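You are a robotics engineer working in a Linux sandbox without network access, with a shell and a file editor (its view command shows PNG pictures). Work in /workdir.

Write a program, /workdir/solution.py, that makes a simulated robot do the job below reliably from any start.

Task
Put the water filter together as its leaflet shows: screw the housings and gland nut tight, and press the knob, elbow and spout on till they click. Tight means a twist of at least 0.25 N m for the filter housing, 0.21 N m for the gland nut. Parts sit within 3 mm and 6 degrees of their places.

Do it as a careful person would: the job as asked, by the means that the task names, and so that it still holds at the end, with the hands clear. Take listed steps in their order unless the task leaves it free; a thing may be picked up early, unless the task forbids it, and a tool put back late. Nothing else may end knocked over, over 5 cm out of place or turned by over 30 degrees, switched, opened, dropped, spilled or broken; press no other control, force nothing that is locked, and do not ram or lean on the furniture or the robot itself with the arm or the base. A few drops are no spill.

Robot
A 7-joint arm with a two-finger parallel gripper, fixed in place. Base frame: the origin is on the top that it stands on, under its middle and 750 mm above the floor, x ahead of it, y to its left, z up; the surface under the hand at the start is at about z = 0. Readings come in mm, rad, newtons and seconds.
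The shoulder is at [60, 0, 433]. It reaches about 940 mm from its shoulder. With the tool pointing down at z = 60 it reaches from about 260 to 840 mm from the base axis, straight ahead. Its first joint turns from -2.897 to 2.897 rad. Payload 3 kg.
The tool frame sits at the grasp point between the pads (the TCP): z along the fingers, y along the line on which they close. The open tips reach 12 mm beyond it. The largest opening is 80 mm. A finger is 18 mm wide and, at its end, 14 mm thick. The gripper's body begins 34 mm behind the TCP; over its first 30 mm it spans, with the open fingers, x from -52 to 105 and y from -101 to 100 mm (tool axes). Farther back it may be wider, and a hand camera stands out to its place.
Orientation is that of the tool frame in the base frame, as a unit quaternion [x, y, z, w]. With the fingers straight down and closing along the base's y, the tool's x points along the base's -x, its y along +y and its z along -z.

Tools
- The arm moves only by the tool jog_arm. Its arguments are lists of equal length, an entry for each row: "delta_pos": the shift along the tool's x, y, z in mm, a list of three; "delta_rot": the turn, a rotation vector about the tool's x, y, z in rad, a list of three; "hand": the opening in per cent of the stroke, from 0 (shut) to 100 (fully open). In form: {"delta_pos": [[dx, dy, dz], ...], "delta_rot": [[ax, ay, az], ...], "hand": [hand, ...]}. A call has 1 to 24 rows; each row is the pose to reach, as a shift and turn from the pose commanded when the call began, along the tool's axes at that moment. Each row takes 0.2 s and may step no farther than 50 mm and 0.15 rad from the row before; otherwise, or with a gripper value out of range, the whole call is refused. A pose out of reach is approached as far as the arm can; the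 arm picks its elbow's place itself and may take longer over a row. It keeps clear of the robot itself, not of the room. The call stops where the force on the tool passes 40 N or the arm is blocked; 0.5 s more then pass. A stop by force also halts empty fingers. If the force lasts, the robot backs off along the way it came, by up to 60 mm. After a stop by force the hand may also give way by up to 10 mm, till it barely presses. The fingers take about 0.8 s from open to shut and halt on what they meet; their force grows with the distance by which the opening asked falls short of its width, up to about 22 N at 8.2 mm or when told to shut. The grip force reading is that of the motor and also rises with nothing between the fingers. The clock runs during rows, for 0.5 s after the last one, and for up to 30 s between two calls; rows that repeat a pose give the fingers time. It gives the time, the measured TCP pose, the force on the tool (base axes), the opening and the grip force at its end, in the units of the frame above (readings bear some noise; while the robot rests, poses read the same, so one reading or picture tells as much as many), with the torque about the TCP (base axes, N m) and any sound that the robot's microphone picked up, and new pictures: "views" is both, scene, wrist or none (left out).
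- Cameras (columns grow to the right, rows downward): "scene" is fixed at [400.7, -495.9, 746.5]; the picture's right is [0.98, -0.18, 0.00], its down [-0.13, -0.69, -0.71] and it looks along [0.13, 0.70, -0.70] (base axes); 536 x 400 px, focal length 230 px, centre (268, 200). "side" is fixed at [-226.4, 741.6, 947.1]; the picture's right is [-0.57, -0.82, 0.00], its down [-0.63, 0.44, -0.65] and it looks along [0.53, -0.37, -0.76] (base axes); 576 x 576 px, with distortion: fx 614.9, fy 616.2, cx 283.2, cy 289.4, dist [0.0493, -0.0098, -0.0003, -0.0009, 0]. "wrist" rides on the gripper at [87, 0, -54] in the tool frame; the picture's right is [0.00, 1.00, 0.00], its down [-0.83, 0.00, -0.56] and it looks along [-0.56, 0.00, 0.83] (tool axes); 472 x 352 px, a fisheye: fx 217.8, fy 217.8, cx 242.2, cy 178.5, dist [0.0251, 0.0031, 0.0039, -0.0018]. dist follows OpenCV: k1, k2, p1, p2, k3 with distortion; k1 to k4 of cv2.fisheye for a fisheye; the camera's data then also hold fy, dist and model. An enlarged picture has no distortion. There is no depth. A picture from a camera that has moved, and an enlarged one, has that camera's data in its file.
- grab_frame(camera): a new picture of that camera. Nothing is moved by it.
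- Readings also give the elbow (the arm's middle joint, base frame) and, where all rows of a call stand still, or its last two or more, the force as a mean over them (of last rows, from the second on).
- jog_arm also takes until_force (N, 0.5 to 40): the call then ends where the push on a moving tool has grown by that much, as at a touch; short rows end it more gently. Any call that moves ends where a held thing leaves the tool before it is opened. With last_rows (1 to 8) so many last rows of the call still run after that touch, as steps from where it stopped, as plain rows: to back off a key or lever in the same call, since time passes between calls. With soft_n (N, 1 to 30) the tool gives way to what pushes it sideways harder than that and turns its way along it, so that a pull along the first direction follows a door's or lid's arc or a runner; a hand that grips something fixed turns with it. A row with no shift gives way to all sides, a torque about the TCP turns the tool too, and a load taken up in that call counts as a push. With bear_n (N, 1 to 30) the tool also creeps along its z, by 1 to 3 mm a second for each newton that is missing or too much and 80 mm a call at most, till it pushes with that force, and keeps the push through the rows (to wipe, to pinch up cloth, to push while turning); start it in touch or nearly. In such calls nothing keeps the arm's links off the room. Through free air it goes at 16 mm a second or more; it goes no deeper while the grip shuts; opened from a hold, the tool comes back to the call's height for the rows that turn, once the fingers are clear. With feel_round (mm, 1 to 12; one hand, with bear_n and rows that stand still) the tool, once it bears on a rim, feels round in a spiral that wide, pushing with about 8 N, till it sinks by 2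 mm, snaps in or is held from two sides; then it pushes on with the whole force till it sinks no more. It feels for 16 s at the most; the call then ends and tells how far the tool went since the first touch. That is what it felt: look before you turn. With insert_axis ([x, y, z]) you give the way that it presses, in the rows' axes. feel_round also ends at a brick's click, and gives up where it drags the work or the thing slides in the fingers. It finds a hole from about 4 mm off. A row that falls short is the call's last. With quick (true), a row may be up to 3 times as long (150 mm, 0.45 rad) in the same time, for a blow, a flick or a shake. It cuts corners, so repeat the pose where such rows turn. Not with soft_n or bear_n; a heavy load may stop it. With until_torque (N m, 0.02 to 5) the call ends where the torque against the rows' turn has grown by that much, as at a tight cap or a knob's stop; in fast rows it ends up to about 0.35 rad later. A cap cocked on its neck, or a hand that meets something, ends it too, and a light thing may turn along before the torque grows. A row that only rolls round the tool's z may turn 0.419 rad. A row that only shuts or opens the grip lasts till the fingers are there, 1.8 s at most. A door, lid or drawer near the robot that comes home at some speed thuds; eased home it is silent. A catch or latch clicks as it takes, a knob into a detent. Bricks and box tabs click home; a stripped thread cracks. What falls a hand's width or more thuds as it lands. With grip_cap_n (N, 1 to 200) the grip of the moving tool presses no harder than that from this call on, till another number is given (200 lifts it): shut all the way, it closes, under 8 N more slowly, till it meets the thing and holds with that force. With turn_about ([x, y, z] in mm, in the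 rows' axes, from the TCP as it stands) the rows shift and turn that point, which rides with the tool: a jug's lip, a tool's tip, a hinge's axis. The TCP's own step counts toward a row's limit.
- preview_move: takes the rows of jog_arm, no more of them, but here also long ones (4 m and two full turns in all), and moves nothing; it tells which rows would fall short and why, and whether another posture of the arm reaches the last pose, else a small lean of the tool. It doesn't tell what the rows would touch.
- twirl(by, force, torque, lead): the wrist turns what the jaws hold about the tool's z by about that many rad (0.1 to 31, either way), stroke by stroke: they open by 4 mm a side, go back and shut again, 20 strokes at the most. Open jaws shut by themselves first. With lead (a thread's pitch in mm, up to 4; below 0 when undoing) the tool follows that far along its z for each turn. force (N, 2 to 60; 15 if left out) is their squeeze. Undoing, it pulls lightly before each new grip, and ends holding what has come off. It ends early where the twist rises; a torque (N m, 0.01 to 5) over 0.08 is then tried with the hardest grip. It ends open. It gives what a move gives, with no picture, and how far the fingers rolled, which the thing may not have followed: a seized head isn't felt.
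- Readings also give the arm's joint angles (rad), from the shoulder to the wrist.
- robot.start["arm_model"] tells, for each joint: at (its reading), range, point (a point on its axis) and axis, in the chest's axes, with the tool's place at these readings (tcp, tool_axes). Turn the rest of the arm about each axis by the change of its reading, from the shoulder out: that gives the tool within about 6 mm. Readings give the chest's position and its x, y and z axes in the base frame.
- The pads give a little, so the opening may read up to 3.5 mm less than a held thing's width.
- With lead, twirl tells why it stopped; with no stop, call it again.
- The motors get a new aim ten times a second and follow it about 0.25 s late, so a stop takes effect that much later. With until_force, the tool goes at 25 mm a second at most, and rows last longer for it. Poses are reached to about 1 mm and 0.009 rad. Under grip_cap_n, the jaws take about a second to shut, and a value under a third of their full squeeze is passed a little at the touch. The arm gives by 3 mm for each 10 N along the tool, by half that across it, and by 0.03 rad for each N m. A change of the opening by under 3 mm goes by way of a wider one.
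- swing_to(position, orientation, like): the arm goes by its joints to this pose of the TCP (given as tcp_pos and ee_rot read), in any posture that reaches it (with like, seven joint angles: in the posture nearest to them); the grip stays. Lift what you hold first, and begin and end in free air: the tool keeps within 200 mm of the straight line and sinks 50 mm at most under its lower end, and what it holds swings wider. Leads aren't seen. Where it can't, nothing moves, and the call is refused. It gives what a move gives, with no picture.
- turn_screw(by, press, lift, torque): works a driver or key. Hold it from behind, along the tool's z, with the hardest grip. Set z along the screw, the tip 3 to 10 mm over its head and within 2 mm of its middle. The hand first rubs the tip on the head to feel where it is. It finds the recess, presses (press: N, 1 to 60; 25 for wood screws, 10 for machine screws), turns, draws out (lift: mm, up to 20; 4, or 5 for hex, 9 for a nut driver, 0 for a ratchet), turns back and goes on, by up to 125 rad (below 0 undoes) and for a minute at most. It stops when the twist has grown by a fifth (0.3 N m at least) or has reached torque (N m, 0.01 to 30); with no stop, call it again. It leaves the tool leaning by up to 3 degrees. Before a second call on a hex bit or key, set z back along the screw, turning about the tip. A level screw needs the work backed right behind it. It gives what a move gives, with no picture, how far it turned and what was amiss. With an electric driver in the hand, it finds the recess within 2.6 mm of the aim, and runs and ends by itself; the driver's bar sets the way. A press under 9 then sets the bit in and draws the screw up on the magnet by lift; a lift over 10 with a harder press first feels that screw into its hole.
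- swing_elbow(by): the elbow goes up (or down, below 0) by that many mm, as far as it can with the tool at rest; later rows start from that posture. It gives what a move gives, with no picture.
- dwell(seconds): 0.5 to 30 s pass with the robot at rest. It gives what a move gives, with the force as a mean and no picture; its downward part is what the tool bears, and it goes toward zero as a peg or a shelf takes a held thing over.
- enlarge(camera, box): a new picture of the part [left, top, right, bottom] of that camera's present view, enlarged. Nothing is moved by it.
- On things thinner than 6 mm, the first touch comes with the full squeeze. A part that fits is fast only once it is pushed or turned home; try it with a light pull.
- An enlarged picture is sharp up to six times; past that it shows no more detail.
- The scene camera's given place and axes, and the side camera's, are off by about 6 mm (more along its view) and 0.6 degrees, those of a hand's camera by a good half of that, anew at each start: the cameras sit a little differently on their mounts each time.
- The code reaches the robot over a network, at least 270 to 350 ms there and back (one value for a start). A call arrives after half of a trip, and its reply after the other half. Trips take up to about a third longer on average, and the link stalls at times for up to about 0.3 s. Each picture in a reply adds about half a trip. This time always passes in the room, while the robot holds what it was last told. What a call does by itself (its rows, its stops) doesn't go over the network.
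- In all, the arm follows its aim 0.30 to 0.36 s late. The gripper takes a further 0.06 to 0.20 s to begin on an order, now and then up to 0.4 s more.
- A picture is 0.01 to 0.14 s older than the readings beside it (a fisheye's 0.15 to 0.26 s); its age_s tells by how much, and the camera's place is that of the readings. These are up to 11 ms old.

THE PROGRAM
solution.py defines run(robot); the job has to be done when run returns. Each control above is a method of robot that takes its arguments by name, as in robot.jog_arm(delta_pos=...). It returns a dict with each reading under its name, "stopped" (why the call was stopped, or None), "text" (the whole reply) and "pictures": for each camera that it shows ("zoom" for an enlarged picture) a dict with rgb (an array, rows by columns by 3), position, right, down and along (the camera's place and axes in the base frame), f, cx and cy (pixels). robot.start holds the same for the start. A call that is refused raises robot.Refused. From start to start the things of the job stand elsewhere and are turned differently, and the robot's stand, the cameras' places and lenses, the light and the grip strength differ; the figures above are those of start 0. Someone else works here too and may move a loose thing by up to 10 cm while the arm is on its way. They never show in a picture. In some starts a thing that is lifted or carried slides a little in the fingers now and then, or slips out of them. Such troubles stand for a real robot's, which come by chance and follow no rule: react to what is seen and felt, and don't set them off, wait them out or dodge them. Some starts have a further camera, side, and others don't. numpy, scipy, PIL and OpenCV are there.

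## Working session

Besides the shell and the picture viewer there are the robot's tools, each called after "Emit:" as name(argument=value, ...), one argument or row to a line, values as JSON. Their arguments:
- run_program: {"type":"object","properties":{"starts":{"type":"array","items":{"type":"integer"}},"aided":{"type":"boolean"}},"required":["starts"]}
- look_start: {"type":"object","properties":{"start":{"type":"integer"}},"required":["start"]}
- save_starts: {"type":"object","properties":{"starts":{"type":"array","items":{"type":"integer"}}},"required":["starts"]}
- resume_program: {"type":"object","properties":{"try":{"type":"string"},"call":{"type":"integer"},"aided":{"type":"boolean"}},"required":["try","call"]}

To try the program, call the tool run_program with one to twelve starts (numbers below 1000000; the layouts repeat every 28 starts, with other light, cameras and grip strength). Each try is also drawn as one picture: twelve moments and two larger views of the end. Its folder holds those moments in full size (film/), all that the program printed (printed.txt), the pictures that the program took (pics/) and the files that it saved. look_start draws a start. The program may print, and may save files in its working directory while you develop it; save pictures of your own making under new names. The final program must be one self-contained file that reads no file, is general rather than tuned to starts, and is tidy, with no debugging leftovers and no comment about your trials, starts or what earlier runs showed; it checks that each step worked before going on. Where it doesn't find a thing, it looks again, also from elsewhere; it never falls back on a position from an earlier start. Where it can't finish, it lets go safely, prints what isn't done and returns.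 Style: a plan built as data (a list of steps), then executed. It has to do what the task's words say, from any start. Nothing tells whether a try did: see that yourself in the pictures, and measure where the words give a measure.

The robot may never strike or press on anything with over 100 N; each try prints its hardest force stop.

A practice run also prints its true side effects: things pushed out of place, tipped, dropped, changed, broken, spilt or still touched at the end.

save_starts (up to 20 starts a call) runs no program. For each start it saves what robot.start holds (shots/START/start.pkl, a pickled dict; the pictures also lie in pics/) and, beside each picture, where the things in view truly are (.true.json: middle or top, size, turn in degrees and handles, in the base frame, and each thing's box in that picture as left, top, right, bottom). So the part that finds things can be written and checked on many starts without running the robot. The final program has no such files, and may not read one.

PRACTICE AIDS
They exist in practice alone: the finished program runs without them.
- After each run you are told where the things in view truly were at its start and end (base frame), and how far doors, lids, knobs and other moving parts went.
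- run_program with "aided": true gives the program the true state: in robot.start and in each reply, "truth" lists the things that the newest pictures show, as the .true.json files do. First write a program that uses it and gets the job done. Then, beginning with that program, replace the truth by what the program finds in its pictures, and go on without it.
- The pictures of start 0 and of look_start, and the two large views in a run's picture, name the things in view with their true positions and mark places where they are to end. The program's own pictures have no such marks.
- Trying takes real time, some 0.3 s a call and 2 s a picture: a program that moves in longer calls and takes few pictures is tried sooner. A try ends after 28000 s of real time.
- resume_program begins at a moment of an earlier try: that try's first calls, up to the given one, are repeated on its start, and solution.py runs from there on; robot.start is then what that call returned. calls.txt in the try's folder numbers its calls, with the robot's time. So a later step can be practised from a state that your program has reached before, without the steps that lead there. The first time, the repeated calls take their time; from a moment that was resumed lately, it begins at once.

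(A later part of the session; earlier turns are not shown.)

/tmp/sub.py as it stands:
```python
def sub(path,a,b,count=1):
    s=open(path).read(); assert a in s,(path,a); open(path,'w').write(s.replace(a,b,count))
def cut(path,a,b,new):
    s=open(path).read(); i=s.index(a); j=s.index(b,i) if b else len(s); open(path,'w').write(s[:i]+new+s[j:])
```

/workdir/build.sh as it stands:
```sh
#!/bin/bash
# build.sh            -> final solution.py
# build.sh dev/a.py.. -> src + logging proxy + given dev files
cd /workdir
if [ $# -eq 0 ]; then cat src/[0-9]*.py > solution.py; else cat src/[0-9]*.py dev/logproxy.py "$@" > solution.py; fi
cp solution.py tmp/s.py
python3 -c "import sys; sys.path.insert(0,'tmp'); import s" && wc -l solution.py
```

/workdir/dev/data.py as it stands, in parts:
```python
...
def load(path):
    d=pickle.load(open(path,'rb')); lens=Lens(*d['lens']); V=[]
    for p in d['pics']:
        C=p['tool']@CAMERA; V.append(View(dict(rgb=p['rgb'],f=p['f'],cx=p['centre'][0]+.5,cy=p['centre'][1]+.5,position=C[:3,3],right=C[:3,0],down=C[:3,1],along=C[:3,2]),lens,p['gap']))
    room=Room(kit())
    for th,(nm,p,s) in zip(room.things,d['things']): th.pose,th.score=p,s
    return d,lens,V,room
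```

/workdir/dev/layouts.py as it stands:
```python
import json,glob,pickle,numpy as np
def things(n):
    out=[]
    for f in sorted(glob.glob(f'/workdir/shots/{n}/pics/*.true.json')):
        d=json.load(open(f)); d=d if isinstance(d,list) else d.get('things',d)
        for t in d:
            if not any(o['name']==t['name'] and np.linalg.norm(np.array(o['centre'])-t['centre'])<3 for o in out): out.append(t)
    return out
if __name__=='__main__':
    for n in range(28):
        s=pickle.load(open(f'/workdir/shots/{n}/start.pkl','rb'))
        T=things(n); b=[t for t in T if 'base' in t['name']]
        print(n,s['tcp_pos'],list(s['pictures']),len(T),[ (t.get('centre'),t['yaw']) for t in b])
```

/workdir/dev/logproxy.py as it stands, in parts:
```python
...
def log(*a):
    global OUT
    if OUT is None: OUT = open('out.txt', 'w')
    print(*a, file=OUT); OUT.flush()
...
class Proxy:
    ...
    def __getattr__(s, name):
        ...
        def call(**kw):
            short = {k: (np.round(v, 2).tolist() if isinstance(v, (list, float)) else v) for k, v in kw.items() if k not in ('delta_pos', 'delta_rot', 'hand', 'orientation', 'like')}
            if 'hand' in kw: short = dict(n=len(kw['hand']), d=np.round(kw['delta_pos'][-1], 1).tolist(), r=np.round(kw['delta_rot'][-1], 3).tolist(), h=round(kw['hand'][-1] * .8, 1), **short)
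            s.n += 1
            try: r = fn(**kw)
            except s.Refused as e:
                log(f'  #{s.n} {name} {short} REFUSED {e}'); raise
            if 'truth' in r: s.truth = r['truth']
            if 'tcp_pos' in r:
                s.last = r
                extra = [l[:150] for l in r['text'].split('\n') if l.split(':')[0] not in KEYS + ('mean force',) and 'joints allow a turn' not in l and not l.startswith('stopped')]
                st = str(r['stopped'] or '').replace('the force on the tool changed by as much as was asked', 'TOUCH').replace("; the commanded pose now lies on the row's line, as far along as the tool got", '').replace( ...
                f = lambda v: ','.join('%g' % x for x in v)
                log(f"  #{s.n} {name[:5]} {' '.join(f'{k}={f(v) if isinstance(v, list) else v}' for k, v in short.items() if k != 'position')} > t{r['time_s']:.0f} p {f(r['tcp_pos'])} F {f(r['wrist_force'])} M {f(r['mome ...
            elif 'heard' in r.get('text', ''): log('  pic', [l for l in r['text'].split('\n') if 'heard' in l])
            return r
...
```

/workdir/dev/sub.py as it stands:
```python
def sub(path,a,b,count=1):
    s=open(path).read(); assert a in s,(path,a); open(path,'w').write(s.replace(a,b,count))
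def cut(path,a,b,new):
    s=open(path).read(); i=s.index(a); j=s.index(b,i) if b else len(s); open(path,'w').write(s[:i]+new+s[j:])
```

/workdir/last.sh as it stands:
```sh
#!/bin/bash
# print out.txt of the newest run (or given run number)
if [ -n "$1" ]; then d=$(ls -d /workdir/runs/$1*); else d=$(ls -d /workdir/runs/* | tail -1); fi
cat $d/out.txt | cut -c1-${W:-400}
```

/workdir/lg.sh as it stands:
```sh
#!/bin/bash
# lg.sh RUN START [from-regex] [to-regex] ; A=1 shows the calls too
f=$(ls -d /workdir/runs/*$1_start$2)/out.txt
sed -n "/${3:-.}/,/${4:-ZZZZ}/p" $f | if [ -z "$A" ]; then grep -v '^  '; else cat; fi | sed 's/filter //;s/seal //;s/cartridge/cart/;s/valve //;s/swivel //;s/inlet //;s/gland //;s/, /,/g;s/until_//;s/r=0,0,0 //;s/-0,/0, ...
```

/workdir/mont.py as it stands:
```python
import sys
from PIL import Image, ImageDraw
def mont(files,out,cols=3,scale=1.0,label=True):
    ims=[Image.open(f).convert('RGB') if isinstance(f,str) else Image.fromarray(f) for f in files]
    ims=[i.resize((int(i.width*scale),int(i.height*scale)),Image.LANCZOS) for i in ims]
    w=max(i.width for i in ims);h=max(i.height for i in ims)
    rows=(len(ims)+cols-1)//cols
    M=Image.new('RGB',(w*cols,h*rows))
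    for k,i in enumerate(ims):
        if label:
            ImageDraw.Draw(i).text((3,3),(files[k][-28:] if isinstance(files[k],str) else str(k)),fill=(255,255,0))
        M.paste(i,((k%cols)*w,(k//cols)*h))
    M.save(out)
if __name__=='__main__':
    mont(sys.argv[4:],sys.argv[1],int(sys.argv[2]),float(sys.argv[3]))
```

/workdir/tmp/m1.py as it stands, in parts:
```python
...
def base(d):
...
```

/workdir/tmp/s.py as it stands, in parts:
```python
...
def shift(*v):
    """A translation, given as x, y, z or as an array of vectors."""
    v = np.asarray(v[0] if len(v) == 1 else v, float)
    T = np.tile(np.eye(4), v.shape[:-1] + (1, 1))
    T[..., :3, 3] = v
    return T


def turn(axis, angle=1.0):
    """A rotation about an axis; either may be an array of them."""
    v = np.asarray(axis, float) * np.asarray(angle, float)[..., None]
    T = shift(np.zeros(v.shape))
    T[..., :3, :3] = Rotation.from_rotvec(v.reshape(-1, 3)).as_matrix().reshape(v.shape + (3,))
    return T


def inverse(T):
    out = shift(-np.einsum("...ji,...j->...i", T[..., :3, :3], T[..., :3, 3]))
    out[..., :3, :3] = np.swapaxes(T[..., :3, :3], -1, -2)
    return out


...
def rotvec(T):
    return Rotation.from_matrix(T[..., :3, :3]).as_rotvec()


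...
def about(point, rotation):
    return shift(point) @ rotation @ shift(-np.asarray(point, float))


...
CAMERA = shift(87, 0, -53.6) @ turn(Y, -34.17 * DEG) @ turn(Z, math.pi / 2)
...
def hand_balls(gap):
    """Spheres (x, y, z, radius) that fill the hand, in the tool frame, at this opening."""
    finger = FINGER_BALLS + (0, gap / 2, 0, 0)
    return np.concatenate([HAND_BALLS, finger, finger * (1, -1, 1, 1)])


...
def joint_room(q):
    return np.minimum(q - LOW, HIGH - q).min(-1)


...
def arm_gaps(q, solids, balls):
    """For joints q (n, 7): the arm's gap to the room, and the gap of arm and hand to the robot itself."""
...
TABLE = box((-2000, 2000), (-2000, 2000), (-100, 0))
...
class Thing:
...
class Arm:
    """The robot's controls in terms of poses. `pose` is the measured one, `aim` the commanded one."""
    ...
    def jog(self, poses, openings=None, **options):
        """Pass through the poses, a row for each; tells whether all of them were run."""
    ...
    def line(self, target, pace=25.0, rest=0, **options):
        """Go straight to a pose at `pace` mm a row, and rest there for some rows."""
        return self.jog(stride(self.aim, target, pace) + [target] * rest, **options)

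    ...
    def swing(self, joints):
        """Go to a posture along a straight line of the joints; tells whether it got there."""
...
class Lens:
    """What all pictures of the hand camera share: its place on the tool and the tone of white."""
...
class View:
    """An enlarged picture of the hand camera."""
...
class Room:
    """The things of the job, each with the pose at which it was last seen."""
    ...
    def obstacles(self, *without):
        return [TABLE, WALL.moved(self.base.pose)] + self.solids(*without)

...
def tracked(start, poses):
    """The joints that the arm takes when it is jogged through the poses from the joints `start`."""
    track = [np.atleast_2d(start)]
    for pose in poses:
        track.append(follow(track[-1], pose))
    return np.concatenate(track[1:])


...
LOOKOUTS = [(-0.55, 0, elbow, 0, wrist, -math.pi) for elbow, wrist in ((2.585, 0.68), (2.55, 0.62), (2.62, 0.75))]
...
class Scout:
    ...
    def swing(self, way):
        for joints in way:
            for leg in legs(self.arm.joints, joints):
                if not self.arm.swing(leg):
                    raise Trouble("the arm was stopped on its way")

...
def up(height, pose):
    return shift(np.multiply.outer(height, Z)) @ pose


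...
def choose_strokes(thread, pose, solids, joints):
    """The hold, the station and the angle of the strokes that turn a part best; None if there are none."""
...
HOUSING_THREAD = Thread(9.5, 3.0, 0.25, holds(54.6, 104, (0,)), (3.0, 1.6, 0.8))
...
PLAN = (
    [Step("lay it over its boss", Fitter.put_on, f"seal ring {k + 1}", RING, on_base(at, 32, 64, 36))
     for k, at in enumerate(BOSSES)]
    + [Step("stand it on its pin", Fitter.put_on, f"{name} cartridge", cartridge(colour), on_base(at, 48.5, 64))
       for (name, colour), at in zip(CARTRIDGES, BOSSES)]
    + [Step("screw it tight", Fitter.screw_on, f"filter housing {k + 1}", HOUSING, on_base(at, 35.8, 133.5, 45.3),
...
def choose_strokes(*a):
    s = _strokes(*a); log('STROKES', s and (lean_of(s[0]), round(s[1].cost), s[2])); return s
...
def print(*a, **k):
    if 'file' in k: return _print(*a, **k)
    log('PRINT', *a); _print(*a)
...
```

```bash
cd /workdir && ./lg.sh 029 9 'STEP seal ring 1' 'STEP filter housing 1' | grep -E 'STEP|SIGHT|LOWER|MOVED|False|PRINT' | cut -c1-175;  A=1 ./lg.sh 029 9 'STEP filter housing 1' 'END' | head -90
```

```text
STEP ring 1 #47 t72 cpu 24
SIGHT #61 ring 1 foot moved [ 0.  -0.7 -0.1] turned [ 0.  -0.3 -0. ] err [-1.1,-0.1,-0.2] tilt 1 (before err [-0.5,0.3,-0.3] tilt 1) base moved [-0.9  0.4] goal (263.8,160.5,3
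LOWER ring 1 True dz -0.9 err [-1.1,-0.3,-0.9] tilt 1
STEP ring 2 #66 t128 cpu 25
SIGHT #79 ring 2 foot moved [-0.3 -0.5 -0.4] turned [-0.  -0.4 -0. ] err [-0.3,0.0,-0.2] tilt 1 (before err [-0.1,0.6,-0.6] tilt 1) base moved [ 0.1 -0.1] goal (264.0,78.4,36.
LOWER ring 2 True dz -1.5 err [-1.0,0.3,-0.5] tilt 1
STEP ring 3 #84 t162 cpu 26
SIGHT #97 ring 3 foot moved [ 1.  -0.8 -1.2] turned [ 0.1  2.6 -0. ] err [-0.0,1.6,-0.9] tilt 3 (before err [0.0,0.4,-2.1] tilt 3) base moved [0.7 0.1] goal (264.7,-3.3,36.0 y
LOWER ring 3 True dz -1.2 err [-0.2,1.6,-1.2] tilt 7
STEP white cart #103 t200 cpu 26
SIGHT #115 white cart foot moved [-0.4 -0.5 -2. ] turned [-0.1 -0.7 -0. ] err [0.3,0.5,1.7] tilt 0 (before err [0.4,-0.1,-0.3] tilt 0) base moved [-0.2 -0.6] goal (264.9,160.5
LOWER white cart True dz 1.5 err [1.1,0.3,1.5] tilt 1
STEP black cart #120 t234 cpu 27
SIGHT #133 black cart foot moved [-0.1  0.3 -1. ] turned [-0.2 -0.1  0. ] err [0.4,-0.2,1.4] tilt 0 (before err [0.6,-0.2,0.4] tilt 0) base moved [-0.5 -0.6] goal (264.6,77.9,
LOWER black cart True dz 0.6 err [0.5,-0.4,0.6] tilt 0
STEP orange cart #138 t271 cpu 28
SIGHT #152 orange cart foot moved [-0.  -0.2 -1.6] turned [ 0.  -0.5  0. ] err [0.9,-1.2,1.5] tilt 0 (before err [0.6,-0.9,-0.1] tilt 0) base moved [ 0.4 -0.2] goal (264.8,-4.
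LOWER orange cart True dz 1.4 err [-0.1,-1.1,1.4] tilt 1
STEP housing 1 #157 t311 cpu 29
STEP housing 1 #157 t311 cpu 29
PREP housing 1 at (144.6,334.8,0.0 y0 t0.0) err [-0.4,-0.2,0.0] tilt 0 cost 6 lean 15 w54.6 to base cpu 0
  #158 jog_a n=1 d=0,0,0 h=67.6 > t313 p 265.4,-4.6,176.7 F 0.2,-0.5,-0.1 M 0.01,0.01,0.03 g 67.6  
  #159 swing  > t317 p 311.1,331.8,192.4 F -0.7,0.1,-0.9 M 0,0.02,0.03 g 67.6  
  #160 swing  > t318 p 144.8,334.7,179 F -0.4,-0.3,0.5 M -0.01,0.01,-0.02 g 67.6  
  #161 jog_a n=1 d=0,0,0 h=67.6 > t320 p 144.6,334.5,178.9 F -0.2,0.4,0.6 M -0.02,0,-0.01 g 67.6  
CONF #162 housing 1 True s0.72 moved 1.0 (143.8,335.3,0.0 y-70 t0.0) err [-1.2,0.3,0.0] tilt 0
  #163 jog_a n=1 d=0.8,-0.5,0.2 r=0,0,0 h=67.6 > t321 p 144.4,335.6,178.7 F -0.6,0.6,-0.1 M -0.01,-0.01,0.02 g 67.6  
  #164 jog_a n=16 d=-19.5,0,72.4 r=0,0,0 h=67.6 force=5 > t326 p 143.7,335.9,104.3 F -1,-0.3,-0.3 M -0.01,-0.06,0 g 67.6  
CONF #165 housing 1 True s0.67 moved 0.3 (143.8,335.0,0.0 y-70 t0.0) err [-1.2,0.0,0.0] tilt 0
  #166 jog_a n=1 d=0,0,0 h=0.0 > t328 p 143.6,335.7,104.3 F -0.6,-0.9,0.6 M -0.01,0.03,0.03 g 53.8  
GRIP housing 1 True gap 53.8 of 54.6 force 40.0
  #167 jog_a n=9 d=19.5,0,-72.4 r=0,0,0 h=0.0 > t331 p 143.9,336,179.3 F -0.9,0.5,-0.7 M 0,0,0.02 g 53.8  
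  #168 jog_a n=10 d=-180.2,53.3,-123.6 r=0,0,0.001 h=0.0 > t335 p 264.3,161.6,251.3 F 0.7,-0.8,-1.1 M -0.02,0,-0.01 g 53.8  
  #169 jog_a n=2 d=-0.5,0,1.9 r=0,0,0 h=0.0 > t337 p 264.4,160.4,250.1 F -0.4,-0.1,-0.5 M -0.03,-0.02,0 g 53.8  
SIGHT #170 housing 1 foot moved [ 1.2  0.1 -1.9] turned [-0.5 -0.1 -0.1] err [-0.9,0.5,2.0] tilt 1 (before err [-0.2,-0.1,-0.2] tilt 1) base moved [-0.3  1.4] goal (264.3,160.8,45.3 y-70 t0.
  #171 jog_a n=2 d=-1.3,0.9,7.1 r=0.008,0.003,0.002 h=0.0 > t338 p 264.6,160.6,242.7 F 0.4,0,-0.7 M 0.05,-0.04,0 g 53.8  
  #172 jog_a n=24 d=-15.5,0.5,57.1 r=0,0,-0 h=0.0 force=4 > t344 p 264.7,160.2,183.2 F -0.9,0.2,-2 M -0.01,0.03,0.01 g 53.8  
  #173 jog_a n=15 d=-9.7,0.4,35.7 r=0,0,-0 h=0.0 force=4 > t348 p 264.9,161.6,149 F 1.1,-2.2,19.1 M 0.28,-0.69,-0.09 g 53.8 row 15: TOUCH 
LOWER housing 1 True dz 1.6 err [-0.9,1.7,1.9] tilt 0
  #174 jog_a n=1 d=0,0,-0 h=67.6 > t351 p 264.2,161.5,148.5 F -0.2,-0.6,-1 M -0.03,-0.02,0.04 g 68.0  
  #175 jog_a n=10 d=26.7,-0.9,-98.6 h=67.6 > t354 p 264.6,160.5,251 F -0.1,-0.4,0.3 M -0.03,-0.03,-0.02 g 68.0  
CONF #176 housing 1 True s0.68 moved 0.3 (264.4,160.9,45.3 y-90 t0.0) err [-0.6,0.9,0.3] tilt 0
STROKES (0,4,1.6)
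  #177 jog_a n=1 d=0,0,0 h=63.6 > t357 p 264.6,160.4,251.5 F -0.4,-0.4,0.1 M -0.02,0,0.03 g 64.1  
  #178 swing  > t361 p 498.2,312.6,331.2 F 0.4,-1,0.6 M 0.01,0.02,-0.01 g 64.1  
  #179 swing  > t366 p 264.4,161,214.8 F 0,0.8,0.4 M 0.04,0.03,-0.01 g 64.1  
  #180 jog_a n=14 d=0,0,65.5 h=63.6 force=5 > t370 p 264.7,160.8,150 F -0.6,-0.1,-0.5 M -0.01,-0.01,-0.01 g 64.1  
  #181 jog_a n=5 d=0,0,0 h=0.0 > t373 p 265.1,160.3,150.2 F -0.8,-0.2,1.1 M 0.02,0.06,-0.04 g 54.2  
  #182 jog_a n=22 d=0,0,1.4 r=0,0,1.6 h=0.0 torque=0.35 > t378 p 264.2,160.3,148.9 F 2.8,-3.9,3.6 M 0.14,0.46,-0.07 g 54.0  
  #183 jog_a n=18 d=0,0,-0.6 r=0,0,-1.6 h=0.0 > t385 p 264.7,160.5,148.1 F 1.8,-3,0.3 M 0.03,-0.04,-0.02 g 54.1  
  #184 jog_a n=22 d=0,0,1.3 r=0,0,1.6 h=0.0 torque=0.35 > t390 p 263.9,160.3,146.9 F -1.2,-8.7,19.8 M 0.35,-0.42,0.04 g 53.7  
  #185 jog_a n=18 d=0,0,-0.6 r=0,0,-1.6 h=0.0 > t397 p 265,161,147.5 F -0.2,0.7,0.2 M -0.02,-0.02,0.01 g 53.4  
  #186 jog_a n=22 d=0,0,1.4 r=0,0,1.6 h=0.0 torque=0.35 > t402 p 263.4,159.7,146.4 F -1.4,-3.6,-0.2 M 0.1,0.93,-0.09 g 53.4  
  #187 jog_a n=18 d=0,0,-0.6 r=0,0,-1.6 h=0.0 > t409 p 264.8,161.2,146.7 F -0.2,-0.4,0.6 M 0.02,0,-0.05 g 53.4  
  #188 jog_a n=22 d=0,0,1.4 r=0,0,1.6 h=0.0 torque=0.35 > t414 p 264.2,159.3,145.2 F 1.8,-4.9,-6.2 M -0.38,0.31,0.02 g 53.4  
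  #189 jog_a n=18 d=0,0,-0.6 r=0,0,-1.6 h=0.0 > t420 p 264.5,160.9,146.1 F 1.9,-3.8,-0.5 M 0.14,0.07,-0.01 g 53.8  
  #190 jog_a n=22 d=0,0,1.3 r=0,0,1.6 h=0.0 torque=0.35 > t426 p 263.7,160,144.8 F 0.4,-6,8 M 0.08,0.35,-0.01 g 53.5  
  #191 jog_a n=18 d=0,0,-0.6 r=0,0,-1.6 h=0.0 > t433 p 264.2,160.9,145.4 F -0.4,-0.8,1.2 M -0.01,-0.02,-0.06 g 53.5  
  #192 jog_a n=22 d=0,0,1.4 r=0,0,1.6 h=0.0 torque=0.35 > t438 p 264.1,159.6,144 F 0.7,-8.6,7.1 M -0.53,0.23,0.06 g 53.5  
  #193 jog_a n=18 d=0,0,-0.6 r=0,0,-1.6 h=0.0 > t444 p 264.9,161,144.1 F 0.3,-0.1,0.6 M 0,-0.02,0.04 g 53.4  
  #194 jog_a n=22 d=0,0,1.3 r=0,0,1.6 h=0.0 torque=0.35 > t450 p 263.8,159.5,142.7 F -1.9,-7.2,12.5 M -0.35,-0.01,0.07 g 53.5  
  #195 jog_a n=18 d=0,0,-0.6 r=0,0,-1.6 h=0.0 > t456 p 264.1,160.9,144.1 F 0.1,0.4,-0.3 M -0.02,-0.02,-0.03 g 54.0  
  #196 jog_a n=22 d=0,0,1.4 r=0,0,1.6 h=0.0 torque=0.35 > t462 p 264.1,159.7,142.7 F -0.7,-3,0 M -0.17,0.73,-0.11 g 53.6  
  #197 jog_a n=18 d=0,0,-0.6 r=0,0,-1.6 h=0.0 > t468 p 264.7,160.7,143.5 F -0.6,1.3,-0.4 M -0.02,0.03,0.03 g 54.1  
  #198 jog_a n=22 d=0,0,1.4 r=0,0,1.6 h=0.0 torque=0.35 > t473 p 264.4,160,142.3 F -3.9,-1.1,2.8 M 0.25,0.4,-0.1 g 53.4  
  #199 jog_a n=18 d=0,0,-0.6 r=0,0,-1.6 h=0.0 > t480 p 264.5,160.9,142.9 F -1.3,-0.2,0 M -0.04,-0.03,0 g 54.0  
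  #200 jog_a n=22 d=0,0,1.3 r=0,0,1.6 h=0.0 torque=0.35 > t485 p 263.4,159.8,141.7 F -4.3,-5.1,4.6 M 0.19,-0.01,0.06 g 53.8  
  #201 jog_a n=18 d=0,0,-0.6 r=0,0,-1.6 h=0.0 > t492 p 265,161.4,141.3 F 2.4,-3,2.2 M -0.01,-0.19,-0.01 g 53.9  
  #202 jog_a n=22 d=0,0,1.4 r=0,0,1.6 h=0.0 torque=0.35 > t497 p 262.7,158.8,140.4 F -3.4,-4.9,5 M 0.04,0.24,0.05 g 54.1  
MOVED #202 white cart [265.0,160.0,91.0] -> [262.0,160.0,91.0] tilt 0 tcp [263. 159. 140.]
MOVED #202 ring [265.0,161.0,34.0] -> [261.0,161.0,34.0] tilt 0 tcp [263. 159. 140.]
  #203 jog_a n=18 d=0,0,-0.6 r=0,0,-1.6 h=0.0 > t504 p 265,161.8,140.6 F 1.1,3.9,-0.4 M -1.13,-0.63,0 g 54.0  
  #204 jog_a n=22 d=0,0,1.4 r=0,0,1.6 h=0.0 torque=0.35 > t509 p 262.2,158.2,139.5 F -2,-0.4,-0.3 M 0.26,0.05,-0.43 g 54.1 row 22: the torque grew by the amount asked; the commanded pose is 
MOVED #204 ring [265.0,79.0,34.0] -> [262.0,79.0,34.0] tilt 0 tcp [262. 158. 140.]
MOVED #204 black cart [265.0,78.0,91.0] -> [262.0,78.0,91.0] tilt 0 tcp [262. 158. 140.]
  #205 jog_a n=2 d=0.9,3.6,-0.1 r=-0.006,0.006,0.05 h=0.0 > t510 p 262.2,158.3,139.5 F -4.9,-8.9,4.9 M -0.17,-0.09,0.26 g 54.1  
  #206 jog_a n=2 d=0,0,0 r=0,0,0.05 h=0.0 > t512 p 262.1,158.2,139.5 F -4.8,-8.9,5.8 M -0.08,0.35,0.94 g 54.1  
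  #207 jog_a n=2 d=0,0,0 r=0,0,0.05 h=0.0 > t513 p 262.6,158.6,139.5 F 0.5,-8,0.1 M -0.05,0.15,0.7 g 53.9  
MOVED #207 ring [265.0,-4.0,34.0] -> [263.0,-2.0,34.0] tilt 0 tcp [263. 159. 140.]
  #208 jog_a n=1 d=0,0,0 h=63.6 > t516 p 262.2,158.5,139.5 F -0.3,0.1,0.3 M 0.02,0.01,0.02 g 64.0  
  #209 jog_a n=8 d=0,0,-75 h=63.6 > t518 p 264.6,160.7,214.7 F 0.4,0,0.4 M 0.03,0,-0.02 g 64.0  
CONF #210 housing 1 True s0.70 moved 4.1 (259.9,161.8,35.8 y-90 t0.0) err [-1.1,0.8,-0.2] tilt 0
PRINT housing 1: the filter housing 1 does not sit as it should
  #211 jog_a n=1 d=0,0,0 h=77.0 > t520 p 264.6,160.8,214.6 F -0.2,0.2,0.7 M -0.01,-0.04,-0.04 g 77.0  
  #212 jog_a n=1 d=0,0,0 h=77.0 > t522 p 264.6,160.8,214.6 F 0,-0.5,0 M -0.03,0.01,-0.01 g 77.0  
PREP housing 1 at (259.9,161.8,35.8 y-90 t0.0) err [-1.1,0.8,-0.2] tilt 0 cost 7 lean 15 w54.6 to base cpu 0
  #213 jog_a n=1 d=0,0,0 h=67.6 > t523 p 264.6,160.8,214.6 F 0.2,0.5,-0.3 M 0.01,-0.04,-0.02 g 67.8  
  #214 swing  > t528 p 505.1,266.4,301.8 F -0.7,-1,-0.1 M 0,-0.01,-0.02 g 67.8  
  #215 swing  > t532 p 260.1,161.8,214.7 F -0.8,0.5,0.6 M 0.01,0.03,0.01 g 67.8  
  #216 jog_a n=1 d=0,0,0 h=67.6 > t534 p 260.1,161.8,214.6 F 0,1.1,-0.7 M 0.01,0.03,0.01 g 67.8  
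CONF #217 housing 1 True s0.69 moved 0.2 (260.0,161.7,35.8 y-80 t0.0) err [-1.0,0.7,-0.2] tilt 0
  #218 jog_a n=1 d=-0.1,0.1,-0 r=0,0,0 h=67.6 > t536 p 260.1,161.8,214.6 F 0.2,0.1,0.3 M 0.01,0.02,0.03 g 67.8  
  #219 jog_a n=15 d=-19.4,0,72.4 r=0,0,0 h=67.6 force=5 > t540 p 260,161.6,139.9 F -0.3,-0.2,-0.7 M -0.01,0.01,0 g 67.8  
CONF #220 housing 1 True s0.67 moved 0.2 (259.9,161.6,35.8 y-80 t0.0) err [-1.1,0.6,-0.2] tilt 0
  #221 jog_a n=1 d=0,0,0 h=0.0 > t542 p 259.9,161.7,139.5 F 2.8,4.6,1.3 M -0.46,0.33,0.67 g 54.4  
MOVED #221 orange cart [265.0,-3.0,91.0] -> [262.0,-2.0,91.0] tilt 0 tcp [260. 162. 140.]
GRIP housing 1 True gap 54.4 of 54.6 force 39.8
  #222 jog_a n=9 d=19.4,0,-72.4 r=0,0,0 h=0.0 > t546 p 260.8,161.3,215.8 F -0.8,0.7,-18.3 M 0.13,-0.3,-0.07 g 54.4  
MOVED #222 ring [262.0,79.0,34.0] -> [258.0,115.0,91.0] tilt 17 tcp [261. 161. 216.]
MOVED #222 white cart [262.0,160.0,91.0] -> [259.0,176.0,169.0] tilt 17 tcp [261. 161. 216.]
MOVED #222 ring [263.0,-2.0,34.0] -> [260.0,36.0,67.0] tilt 17 tcp [261. 161. 216.]
MOVED #222 black cart [262.0,78.0,91.0] -> [261.0,97.0,145.0] tilt 17 tcp [261. 161. 216.]
MOVED #222 ring [261.0,161.0,34.0] -> [257.0,193.0,115.0] tilt 17 tcp [261. 161. 216.]
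MOVED #222 orange cart [262.0,-2.0,91.0] -> [261.0,20.0,121.0] tilt 17 tcp [261. 161. 216.]
  #223 jog_a n=4 d=8.4,3.9,-35.4 r=0,-0.004,-0 h=0.0 > t551 p 263.7,160.7,250.3 F 1.4,0.3,-20 M 0.04,-0.6,0.2 g 54.4  
MOVED #223 ring [258.0,115.0,91.0] -> [259.0,134.0,120.0] tilt 26 tcp [264. 161. 250.]
MOVED #223 white cart [259.0,176.0,169.0] -> [260.0,183.0,206.0] tilt 26 tcp [264. 161. 250.]
MOVED #223 ring [260.0,36.0,67.0] -> [261.0,60.0,84.0] tilt 26 tcp [264. 161. 250.]
MOVED #223 black cart [261.0,97.0,145.0] -> [263.0,109.0,170.0] tilt 26 tcp [264. 161. 250.]
```

```bash
cd /workdir && cat >> dev/data.py <<'EOF'
def looks(run,start):
    out=[]
    with open(glob.glob(f'/workdir/runs/*{run}_start{start}/looks.pkl')[0],'rb') as f:
        while True:
            try: out.append(pickle.load(f))
            except EOFError: return {d['n']:d for d in out}
def view_of(d,lens=None):
    C=d['tool']@CAMERA
    return View(dict(rgb=cv2.imdecode(d['png'],1),f=d['f'],cx=d['centre'][0]+.5,cy=d['centre'][1]+.5,position=C[:3,3],right=C[:3,0],down=C[:3,1],along=C[:3,2]),lens or Lens(*d['lens']),d['gap'])
def state(d):
    parts=[Thing(s.part,s.kind) for s in PLAN]; room=Room(parts); by={t.name:t for t in room.things}
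    for nm,p,s,on in d['things']: by[nm].pose,by[nm].score,by[nm].on=p,s,by.get(on)
    room.spots=d['spots']; return room,by
EOF
grep '#204' runs/029_start9/out.txt | head -1| cut -c150-500; python3 - <<'EOF'
import sys; sys.path.insert(0,'/workdir/dev')
from data import *
L=looks('029',9); d=L[210]; print(d['joints'], joint_room(d['joints']))
rows=[up(-h,d['pose']) for h in range(5,76,5)]; tr=tracked(d['joints'],rows); print(tr[-1], joint_room(tr[-1]), arm_gaps(tr[-1:],[],hand_balls(60)))
rows=[about(rows[-1][:3,3],turn(Z,a))@rows[-1] for a in np.arange(.1,1.61,.1)]; t2=tracked(tr[-1],rows)
for q in t2[::3]: print(q, joint_room(q).round(2), arm_gaps(q[None],[],hand_balls(60))[1])
EOF
```

```text
e grew by the amount asked; the commanded pose is now the measured one 
[-0.43  0.26  1.27  2.66  2.57 -0.47 -0.73] 0.10299999999999998
[ 0.23  0.36  0.68  2.72  2.12 -0.26 -0.18] 0.31293620289450924 (array([50.]), array([50.]))
[ 0.21  0.36  0.71  2.73  2.09 -0.27 -0.25] 0.31 [50.]
[ 0.14  0.37  0.78  2.75  1.99 -0.29 -0.44] 0.28 [50.]
[ 0.07  0.39  0.85  2.77  1.9  -0.31 -0.66] 0.26 [50.]
[ 0.01  0.42  0.92  2.79  1.83 -0.34 -0.89] 0.24 [50.]
[-0.05  0.44  0.97  2.8   1.77 -0.37 -1.14] 0.2 [50.]
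[-0.1   0.47  1.02  2.81  1.73 -0.4  -1.41] 0.17 [50.]
```

```bash
cd /workdir && python3 - <<'EOF'
import sys; sys.path.insert(0,'/workdir/dev')
from sub import *
sub('dev/logproxy.py',"""g {r['finger_gap']}", st""","""g {r['finger_gap']} q {f(np.round(r['joint angles'], 2))}", st""")
from data import *
L=looks('029',9); room,by=state(L[176]); 
for k in (6,7,8):
    step=PLAN[k]; p=by[step.part]; pose=room.base.pose@step.seat.pose; p.pose=pose
    hold,st,span=choose_strokes(HOUSING_THREAD,pose,room.obstacles(p),L[176]['joints'])
    print(span,st.cost,st.poses[6][:3,3],st.joints[0],st.joints[6],st.joints[-1])
EOF
cat > dev/x3.py <<'EOF'

def run(robot):
    r = Proxy(robot); arm = Arm(r)
    arm.swing(np.array([0.3, *LOOKOUTS[0]]))
    for at in ((264.5, 160.7), (264.5, 78), (264.5, -4)):
        pose = shift(*at, 35.8)
        hold, st, span = choose_strokes(HOUSING_THREAD, pose, [TABLE], arm.joints)
        log('PLAN', span, st.cost, st.joints[0], st.joints[6])
        arm.swing(st.joints[-1]); arm.line(st.poses[6], 10)
        for k in range(7):
            rows = list(about(pose[:3, 3], turn(Z, -np.linspace(0, span, int(span / .075) + 2)[1:])) @ st.poses[6])
            arm.jog(rows, until_torque=.35); log('DEV', (arm.pose[:3, 3] - arm.aim[:3, 3]).round(1), rotvec(inverse(arm.aim) @ arm.pose).round(3) * 1000)
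            arm.line(st.poses[6], rest=2)
        arm.line(up(250, arm.aim))
EOF
./build.sh dev/x3.py
```

```text
1.6 4.493556117195635 [264.3 160.8 139.8] [ 0.46  0.34  0.36  2.63  2.59 -0.23 -0.66] [ 0.15  0.37  0.77  2.75  2.   -0.28 -1.59] [-0.52  0.32  1.38  2.68  2.45 -0.5  -2.13]
0.8 5.104312923610323 [264.24  78.8  139.8 ] [ 0.25  0.27  0.34  2.77  2.49 -0.14 -0.18] [ 0.22  0.24  0.46  2.86  2.13 -0.12 -0.52] [-1.1   0.25  1.67  2.8   2.52 -0.44 -1.04]
0.8 6.677344202282988 [264.19  -3.2  139.8 ] [-0.06  0.24  0.27  2.81  2.54 -0.11 -0.42] [ 0.    0.21  0.32  2.9   2.18 -0.08 -0.74] [-1.65  0.19  1.81  2.83  2.66 -0.4  -1.41]
1668 solution.py
```

Emit:
run_program(
  starts=[9],
  aided=true,
)

```text
start 9: the program ran to its end; ended at 183 s after 52 calls; force stops 0; side effects: none; picture: runs/030_start9/film.png
truly, at the start (base frame, mm): seal ring middle [202.0, -204.0, 20.0], turned -84.0 degrees; white cartridge middle [397.0, 157.0, 43.0], turned -142.0 degrees; seal ring middle [211.0, -284.0, 20.0], turned -84.0 degrees; black cartridge middle [396.0, 281.0, 43.0], turned -10.0 degrees; seal ring middle [219.0, -363.0, 20.0], turned -84.0 degrees; orange cartridge middle [514.0, 398.0, 43.0], turned -26.0 degrees; valve spindle middle [365.0, 59.0, 22.0], turned -80.0 degrees; filter housing middle [355.0, 366.0, 60.0], turned -159.0 degrees; filter housing middle [145.0, 335.0, 60.0], turned -90.0 degrees; filter housing middle [31.0, 404.0, 60.0], turned -126.0 degrees; gland nut middle [307.0, -436.0, 7.0], turned -94.0 degrees; valve knob middle [333.0, -255.0, 20.0], turned 24.0 degrees; swivel spout middle [379.0, -307.0, 86.0], turned -174.0 degrees; inlet elbow middle [482.0, -249.0, 8.0], turned 151.0 degrees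; water filter leaflet middle [552.0, 64.0, 133.0], turned -89.0 degrees; filter parts board middle [293.0, -275.0, 22.0], turned -84.0 degrees
truly, at the end (base frame, mm): seal ring middle [202.0, -204.0, 20.0], turned -84.0 degrees; white cartridge middle [397.0, 157.0, 43.0], turned -142.0 degrees; seal ring middle [211.0, -284.0, 20.0], turned -84.0 degrees; black cartridge middle [396.0, 281.0, 43.0], turned -10.0 degrees; seal ring middle [219.0, -363.0, 20.0], turned -84.0 degrees; orange cartridge middle [514.0, 398.0, 43.0], turned -26.0 degrees; valve spindle middle [365.0, 59.0, 22.0], turned -80.0 degrees; filter housing middle [355.0, 366.0, 60.0], turned -159.0 degrees; filter housing middle [145.0, 335.0, 60.0], turned -90.0 degrees; filter housing middle [31.0, 404.0, 60.0], turned -126.0 degrees; gland nut middle [307.0, -436.0, 7.0], turned -94.0 degrees; valve knob middle [333.0, -255.0, 20.0], turned 24.0 degrees; swivel spout middle [379.0, -307.0, 86.0], turned -174.0 degrees; inlet elbow middle [482.0, -249.0, 8.0], turned 151.0 degrees; filter base middle [265.0, 60.0, 32.0], turned -90.0 degrees; water filter leaflet middle [552.0, 64.0, 133.0], turned -89.0 degrees
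```

```bash
cd /workdir; ./last.sh | sed 's/ F .* q / q /;s/ d=.* > / /' | cut -c1-150 | grep -v 'n=1[0-9] ' | head -90
```

```text
  #1 swing  > t5 p 490.9,133.3,495.7 q 0.32,-0.55,-0.02,2.59,-0.01,0.68,-3.13  
PLAN 1.6 4.4419325337160425 [ 0.46  0.34  0.37  2.63  2.59 -0.23 -1.88] [ 0.15  0.37  0.77  2.75  2.   -0.28 -2.81]
  #2 swing  > t9 p 264.6,160.6,214.5 q -0.56,0.37,1.44,2.7,2.34,-0.53,-3.23  
  #3 jog_a n=8 t12 p 265.3,161,139.3 q 0.09,0.39,0.83,2.77,1.92,-0.3,-2.74  
  #4 jog_a n=22 t17 p 264.5,160.8,140.1 q 0.38,0.34,0.49,2.67,2.38,-0.24,-1.63  
DEV [0.  0.1 0.3] [ 2. -4.  1.]
  #6 jog_a n=22 t27 p 264.6,160.9,139.9 q 0.31,0.35,0.57,2.69,2.27,-0.24,-1.52  
DEV [0.1 0.2 0.1] [ 0.  0. -3.]
  #8 jog_a n=22 t37 p 264.2,160.6,139.8 q 0.32,0.34,0.57,2.69,2.28,-0.24,-1.52  
DEV [-0.3 -0.1 -0. ] [-2. -2. -1.]
  #10 jog_a n=22 t46 p 264.2,160.4,139.1 q 0.32,0.34,0.56,2.69,2.27,-0.24,-1.52  
DEV [-0.3 -0.3 -0.7] [-2. -0.  1.]
  #12 jog_a n=22 t56 p 264.6,160.8,140.7 q 0.32,0.34,0.57,2.69,2.27,-0.24,-1.51  
DEV [0.1 0.1 0.9] [ 0. -4. -5.]
  #14 jog_a n=22 t66 p 264.2,160.9,139.4 q 0.32,0.34,0.57,2.7,2.25,-0.24,-1.48  
DEV [-0.3  0.2 -0.4] [-4. -4. -3.]
  #16 jog_a n=22 t75 p 264.5,161,139.6 q 0.3,0.35,0.59,2.69,2.25,-0.24,-1.48  
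DEV [ 0.   0.3 -0.2] [-2. -0. -1.]
PLAN 0.8 5.012462127209346 [ 0.25  0.27  0.34  2.78  2.49 -0.14 -2.61] [ 0.22  0.24  0.46  2.86  2.12 -0.12 -2.96]
  #19 swing  > t83 p 265,77.8,214.5 q -1.1,0.33,1.7,2.83,2.37,-0.48,-3.31  
  #20 jog_a n=8 t86 p 264.4,78.6,139.6 q 0.32,0.21,0.4,2.92,1.93,-0.09,-2.7  
DEV [-0.6 -0.1 -0.5] [ 3. -3.  0.]
  #22 jog_a n=9 t92 p 265,78.2,139.7 q 0.26,0.21,0.46,2.93,1.86,-0.09,-2.64  
DEV [-0.3  0.3  0.6] [-1.  4.  2.]
  #24 jog_a n=9 t98 p 264.8,78.1,139.5 q 0.31,0.21,0.41,2.92,1.91,-0.09,-2.69  
DEV [-0.1 -0.4 -0.1] [-1. -3.  0.]
  #26 jog_a n=9 t104 p 264.1,77.3,139.9 q 0.29,0.2,0.44,2.94,1.85,-0.09,-2.63  
DEV [ 0.1 -0.7  0.6] [ 3. -1. -4.]
  #28 jog_a n=9 t110 p 264.3,77.7,139.7 q 0.3,0.2,0.43,2.93,1.86,-0.09,-2.64  
DEV [0.7 0.  0.4] [ 3. -3.  4.]
  #30 jog_a n=9 t116 p 264.6,78,140.5 q 0.28,0.2,0.44,2.93,1.88,-0.09,-2.66  
DEV [-0.2 -0.2 -0.1] [1. 3. 4.]
  #32 jog_a n=9 t122 p 264.5,78,139.6 q 0.31,0.2,0.42,2.93,1.88,-0.09,-2.66  
DEV [ 0.   0.3 -0.1] [ 5. -2.  2.]
  #34 jog_a n=9 t128 p 265,77.9,139.3 q 0.3,0.2,0.43,2.93,1.85,-0.09,-2.63  
PLAN 0.8 6.501728070023152 [-0.07  0.24  0.27  2.81  2.53 -0.11 -1.64] [-0.    0.21  0.32  2.9   2.17 -0.08 -1.96]
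  #36 swing  > t134 p 264.1,-4,214.6 q -1.62,0.24,1.81,2.84,2.55,-0.42,-2.5  
  #37 jog_a n=8 t137 p 264.8,-3.3,139.4 q 0.08,0.2,0.27,2.92,2.08,-0.06,-1.84  
DEV [-0.7  0.1  0.3] [ 2. -1. -2.]
  #39 jog_a n=9 t143 p 264.7,-3.6,139.6 q 0.1,0.19,0.27,2.94,1.99,-0.05,-1.73  
DEV [0.3 0.3 0.2] [ 2. -1.  4.]
  #41 jog_a n=9 t149 p 264.5,-3.8,139.7 q 0.06,0.19,0.29,2.93,2.05,-0.06,-1.8  
DEV [-0.6 -0.4 -0.2] [-2.  1.  2.]
  #43 jog_a n=9 t155 p 264.4,-4.2,140.9 q 0.04,0.18,0.31,2.94,2.02,-0.06,-1.77  
DEV [ 0.3 -1.2  0.5] [-2.  1.  2.]
  #45 jog_a n=9 t162 p 264.4,-4.1,140.6 q 0.07,0.18,0.29,2.94,2.01,-0.06,-1.75  
DEV [-0.2 -0.3 -0.5] [ 1. -3. -2.]
  #47 jog_a n=9 t168 p 264.3,-4.2,139.1 q 0.1,0.19,0.26,2.94,2,-0.05,-1.74  
DEV [-0.6 -0.1  0.2] [ 3. -3. -2.]
  #49 jog_a n=9 t174 p 264.3,-3.9,139.9 q 0.09,0.19,0.27,2.94,2.01,-0.05,-1.76  
DEV [ 0.1 -0.   0.1] [-0. -0. -4.]
  #51 jog_a n=9 t180 p 264,-3.8,139.6 q 0.12,0.18,0.25,2.95,2,-0.05,-1.74  
```

```bash
cd /workdir && ./lg.sh 029 27 'STEP filter housing 1' 'STEP inlet elbow' | grep -E 'STEP|STROK|MOVED|False|PRINT|PREP' | cut -c1-150 | head -40; ./lg.sh 029 27 'STEP inlet elbow' 'END' | cut -c1-170
```

```text
STEP housing 1 #161 t336 cpu 30
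PREP housing 1 at (625.1,47.1,0.0 y0 t0.0) err [0.1,-0.9,0.0] tilt 0 cost 7 lean 15 w54.6 to base cpu 0
STROKES (0,5,1.6)
STEP housing 2 #214 t549 cpu 32
PREP housing 2 at (234.6,52.1,0.0 y-0 t0.0) err [-0.4,-0.9,0.0] tilt 0 cost 10 lean 15 w54.6 to base cpu 0
STROKES (0,6,1.6)
MOVED #241 white cart [300.0,-75.0,91.0] -> [302.0,-77.0,91.0] tilt 0 tcp [ 244. -134.  147.]
MOVED #242 ring [301.0,-75.0,34.0] -> [302.0,-78.0,34.0] tilt 0 tcp [ 243. -131.  148.]
MOVED #242 ring [243.0,-132.0,34.0] -> [243.0,-135.0,34.0] tilt 0 tcp [ 243. -131.  148.]
MOVED #251 white cart [302.0,-77.0,91.0] -> [300.0,-74.0,91.0] tilt 0 tcp [ 243. -132.  144.]
MOVED #251 ring [302.0,-78.0,34.0] -> [300.0,-75.0,34.0] tilt 0 tcp [ 243. -132.  144.]
MOVED #251 ring [243.0,-135.0,34.0] -> [242.0,-132.0,34.0] tilt 0 tcp [ 243. -132.  144.]
MOVED #259 ring [185.0,-191.0,34.0] -> [187.0,-193.0,34.0] tilt 0 tcp [ 245. -134.  141.]
MOVED #259 white cart [300.0,-74.0,91.0] -> [303.0,-76.0,91.0] tilt 0 tcp [ 245. -134.  141.]
MOVED #259 ring [300.0,-75.0,34.0] -> [303.0,-77.0,34.0] tilt 0 tcp [ 245. -134.  141.]
MOVED #259 black cart [242.0,-133.0,91.0] -> [245.0,-134.0,91.0] tilt 0 tcp [ 245. -134.  141.]
MOVED #259 ring [242.0,-132.0,34.0] -> [245.0,-134.0,34.0] tilt 0 tcp [ 245. -134.  141.]
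MOVED #259 orange cart [184.0,-190.0,91.0] -> [187.0,-192.0,91.0] tilt 0 tcp [ 245. -134.  141.]
MOVED #271 white cart [303.0,-76.0,91.0] -> [301.0,-74.0,91.0] tilt 0 tcp [ 243. -132.  139.]
MOVED #271 ring [303.0,-77.0,34.0] -> [301.0,-75.0,34.0] tilt 0 tcp [ 243. -132.  139.]
MOVED #271 ring [245.0,-134.0,34.0] -> [243.0,-132.0,34.0] tilt 0 tcp [ 243. -132.  139.]
MOVED #271 orange cart [187.0,-192.0,91.0] -> [185.0,-190.0,91.0] tilt 0 tcp [ 243. -132.  139.]
STEP housing 3 #273 t783 cpu 36
PREP housing 3 at (287.7,-266.6,0.0 y0 t0.0) err [-0.3,-0.6,0.0] tilt 0 cost 7 lean 15 w54.6 to base cpu 0
STROKES (0,5,1.6)
MOVED #310 orange cart [185.0,-190.0,91.0] -> [186.0,-193.0,91.0] tilt 0 tcp [ 186. -192.  144.]
MOVED #311 ring [187.0,-193.0,34.0] -> [184.0,-193.0,34.0] tilt 0 tcp [ 185. -192.  144.]
MOVED #311 white cart [301.0,-74.0,91.0] -> [299.0,-76.0,91.0] tilt 0 tcp [ 185. -192.  144.]
MOVED #311 black cart [245.0,-134.0,91.0] -> [242.0,-134.0,91.0] tilt 0 tcp [ 185. -192.  144.]
MOVED #312 orange cart [186.0,-193.0,91.0] -> [183.0,-191.0,91.0] tilt 0 tcp [ 184. -193.  144.]
MOVED #317 ring [243.0,-132.0,34.0] -> [241.0,-134.0,34.0] tilt 0 tcp [ 184. -192.  141.]
MOVED #318 ring [301.0,-75.0,34.0] -> [299.0,-77.0,34.0] tilt 0 tcp [ 183. -192.  143.]
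STEP spindle #329 t1003 cpu 38
PREP spindle at (-4.4,-397.4,10.0 y0 t0.0) err [-0.4,-0.4,-0.0] tilt 0 cost 7 lean 0 w7 to base cpu 0
STEP nut #354 t1054 cpu 39
PREP nut at (-87.0,-205.6,-0.0 y0 t0.0) err [0.0,-0.6,-0.0] tilt 0 cost 9 lean 0 w30.6 to base cpu 0
STROKES (28,6,1.0)
STEP knob #429 t1294 cpu 41
PREP knob at (32.0,-599.8,-0.0 y-0 t0.0) err [-0.0,-0.8,-1.0] tilt 0 cost 10 lean 0 w28 to base cpu 0
STEP elbow #460 t1351 cpu 43
STEP elbow #460 t1351 cpu 43
SRCH #467 elbow True s0.74 (-18.9,-519.9,18.0 y59 t90.0) err [-0.6,-0.3,0.0] tilt 92 views 2 cpu 0.2
PREP elbow at (-18.9,-519.9,18.0 y59 t90.0) err [-0.6,-0.3,0.0] tilt 92 cost 61 lean 55 w33 to board cpu 7
CONF #471 elbow True s0.68 moved 1.1 (-18.4,-520.4,17.9 y58 t90.1) err [0.0,-0.7,-0.8] tilt 92
PREP elbow at (-18.4,-520.4,17.9 y58 t90.1) err [0.0,-0.7,-0.8] tilt 92 cost 96 lean 90 w40 to table cpu 5
CONF #480 elbow True s0.70 moved 1.3 (-19.1,-519.5,17.9 y60 t90.1) err [-1.1,-0.2,-0.8] tilt 92
CONF #483 elbow True s0.57 moved 0.2 (-19.2,-519.4,17.9 y59 t90.1) err [-1.1,0.0,-0.8] tilt 92
GRIP elbow True gap 39.5 of 40 force 28.9
SIGHT #490 elbow foot moved [-1.8  0.9 -0.3] turned [ 0.1 -2.5  0. ] err [-1.3,-0.7,-0.4] tilt 93 (before err [0.5,-0.9,-1.8] tilt 93) base moved [0. 0.] goal (530.7,53.4
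LOWER elbow True dz 0.9 err [-1.6,-0.4,-0.1] tilt 93
PREP elbow at (530.7,53.4,8.0 y144 t90.0) err [-1.9,0.2,0.0] tilt 90 cost 70 lean 45 w33 to board cpu 11
CONF #499 elbow True s0.71 moved 2.0 (532.7,51.9,8.0 y142 t90.0) err [-0.2,-0.8,0.0] tilt 90
CONF #502 elbow True s0.72 moved 0.1 (532.7,51.8,8.0 y142 t90.0) err [-0.2,-0.8,0.0] tilt 90
GRIP elbow True gap 32.2 of 33 force 29.2
SIGHT #508 elbow foot moved [-0.4  0.5  1.1] turned [ 0.1 -0.2 -0.1] err [-0.3,-1.2,1.0] tilt 0 (before err [-0.3,-0.1,1.5] tilt 0) base moved [0. 0.] goal (123.6,-421.1,
LOWER elbow True dz 0.0 err [-0.3,-0.8,0.1] tilt 0
PREP elbow at (123.6,-421.1,10.0 y151 t0.0) err [0.2,-2.0,0.0] tilt 2 cost 34 lean 35 w33 to board cpu 1
CONF #517 elbow True s0.67 moved 1.7 (122.7,-419.8,10.0 y150 t0.0) err [-0.7,-0.5,0.0] tilt 2
CONF #520 elbow True s0.70 moved 0.1 (122.7,-420.0,10.0 y149 t0.0) err [-0.6,-0.6,0.0] tilt 2
GRIP elbow True gap 32.3 of 33 force 29.3
SIGHT #525 elbow foot moved [-1.  -0.2  0.2] turned [-0.1 -0.8  0. ] err [-0.5,-1.0,-0.5] tilt 0 (before err [-1.0,-0.9,0.2] tilt 0) base moved [0. 0.] goal (123.6,-419.5
MOVED #528 spout [52.0,-493.0,86.0] -> [59.0,-491.0,86.0] tilt 1 tcp [ 130. -404.   42.]
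LOWER elbow True dz -0.9 err [-0.4,0.3,-0.9] tilt 2
PRINT elbow: no grip on the inlet elbow suits its seat
PREP elbow at (123.6,-419.5,10.0 y106 t0.0) err [-1.8,-6.4,0.0] tilt 2 cost 12 lean 25 w16 to base cpu 0
CONF #537 elbow True s0.69 moved 7.1 (124.7,-412.6,10.0 y104 t0.0) err [-0.4,0.7,0.0] tilt 2
PREP elbow at (124.7,-412.6,10.0 y104 t0.0) err [-0.4,0.7,0.0] tilt 2 cost 11 lean 25 w16 to base cpu 0
CONF #541 elbow True s0.66 moved 0.2 (124.9,-412.6,10.0 y104 t0.0) err [-0.2,0.6,0.0] tilt 2
CONF #544 elbow True s0.51 moved 0.0 (124.9,-412.6,10.0 y105 t0.0) err [-0.2,0.6,0.0] tilt 2
GRIP elbow True gap 15.3 of 16 force 29.3
SIGHT #551 elbow foot moved [-1.3  0.4 -0.2] turned [-0.2 -0.9 -0.1] err [0.6,0.5,0.5] tilt 2 (before err [1.0,1.2,-0.1] tilt 2) base moved [-0.2 -0.3] goal (342.9,-32.1,
LOWER elbow True dz 1.5 err [-0.0,0.2,1.0] tilt 0
CONF #560 elbow True s0.55 moved 1.1 (342.5,-32.8,31.5 y46 t0.0) err [-0.6,-0.7,-0.5] tilt 0
STEP spout #560 t1630 cpu 80
PREP spout at (28.9,-516.0,10.0 y45 t0.0) err [-7.2,-3.2,0.0] tilt 1 cost 8 lean 0 w10 to base cpu 0
CONF #566 spout True s0.82 moved 7.1 (36.6,-514.3,10.0 y48 t0.0) err [-0.6,-0.3,0.0] tilt 1
PREP spout at (36.6,-514.3,10.0 y48 t0.0) err [-0.6,-0.3,0.0] tilt 1 cost 7 lean 0 w10 to base cpu 0
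CONF #570 spout True s0.83 moved 1.4 (35.6,-515.2,10.0 y47 t0.0) err [-1.5,-1.3,0.0] tilt 1
CONF #573 spout True s0.76 moved 21.7 (62.2,-489.1,0.8 y48 t11.7) err [13.5,13.6,-4.2] tilt 1
PREP spout at (62.2,-489.1,0.8 y48 t11.7) err [13.5,13.6,-4.2] tilt 1 cost 8 lean 0 w10 to base cpu 0
CONF #579 spout True s0.87 moved 0.8 (61.9,-489.8,0.8 y48 t11.7) err [13.1,13.0,-4.2] tilt 1
CONF #582 spout True s0.74 moved 1.9 (60.6,-491.1,0.8 y48 t11.7) err [11.8,11.6,-4.2] tilt 1
GRIP spout True gap 8.9 of 10 force 29.6
PRINT spout: the swivel spout could not be carried to its place
SIGHT #587 spout foot moved [0. 0. 0.] turned [0. 0. 0.] err [11.3,10.4,-7.3] tilt 13 (before err [11.3,10.4,-7.3] tilt 13) base moved [0. 0.] goal (31.5,-517.0,10.0 y47 
LOWER spout True dz -0.9 err [11.3,11.0,-8.0] tilt 13
MOVED #590 spout [43.0,-505.0,93.0] -> [163.0,-519.0,17.0] tilt 90 tcp [  34. -515.  134.]
MOVED #591 spout [163.0,-519.0,17.0] -> [162.0,-520.0,12.0] tilt 90 tcp [  33. -514.  193.]
PREP spout at (31.5,-517.0,10.0 y47 t0.0) err [-108.3,26.6,74.0] tilt 90 cost 7 lean 0 w10 to base cpu 0
CONF #597 spout False s0.00 moved 0.0 (31.5,-517.0,10.0 y47 t0.0) err [-108.3,26.6,74.0] tilt 90
SRCH #603 spout True s0.51 (55.9,-557.6,15.0 y-37 t90.0) err [-34.4,3.5,3.0] tilt 90 views 2 cpu 0.9
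PREP spout at (55.9,-557.6,15.0 y-37 t90.0) err [-34.4,3.5,3.0] tilt 90 cost 33 lean 65 w10 to board cpu 0
CONF #607 spout True s0.60 moved 4.8 (55.2,-554.5,18.5 y-39 t100.0) err [-33.3,2.2,-1.5] tilt 90
PRINT spout: the hand cannot get at the swivel spout
SRCH #616 spout True s0.55 (156.6,-603.9,16.2 y165 t95.7) err [-17.9,-2.2,3.9] tilt 90 views 2 cpu 1.0
PRINT spout: the hand cannot get at the swivel spout
SRCH #624 spout True s0.61 (159.5,-603.9,16.2 y166 t95.7) err [-16.9,-2.5,3.9] tilt 90 views 2 cpu 1.0
PRINT spout: the hand cannot get at the swivel spout
PRINT Stopped: the hand cannot get at the spout
PRINT Not done: spout,press it in
END t1754 cpu 98
```

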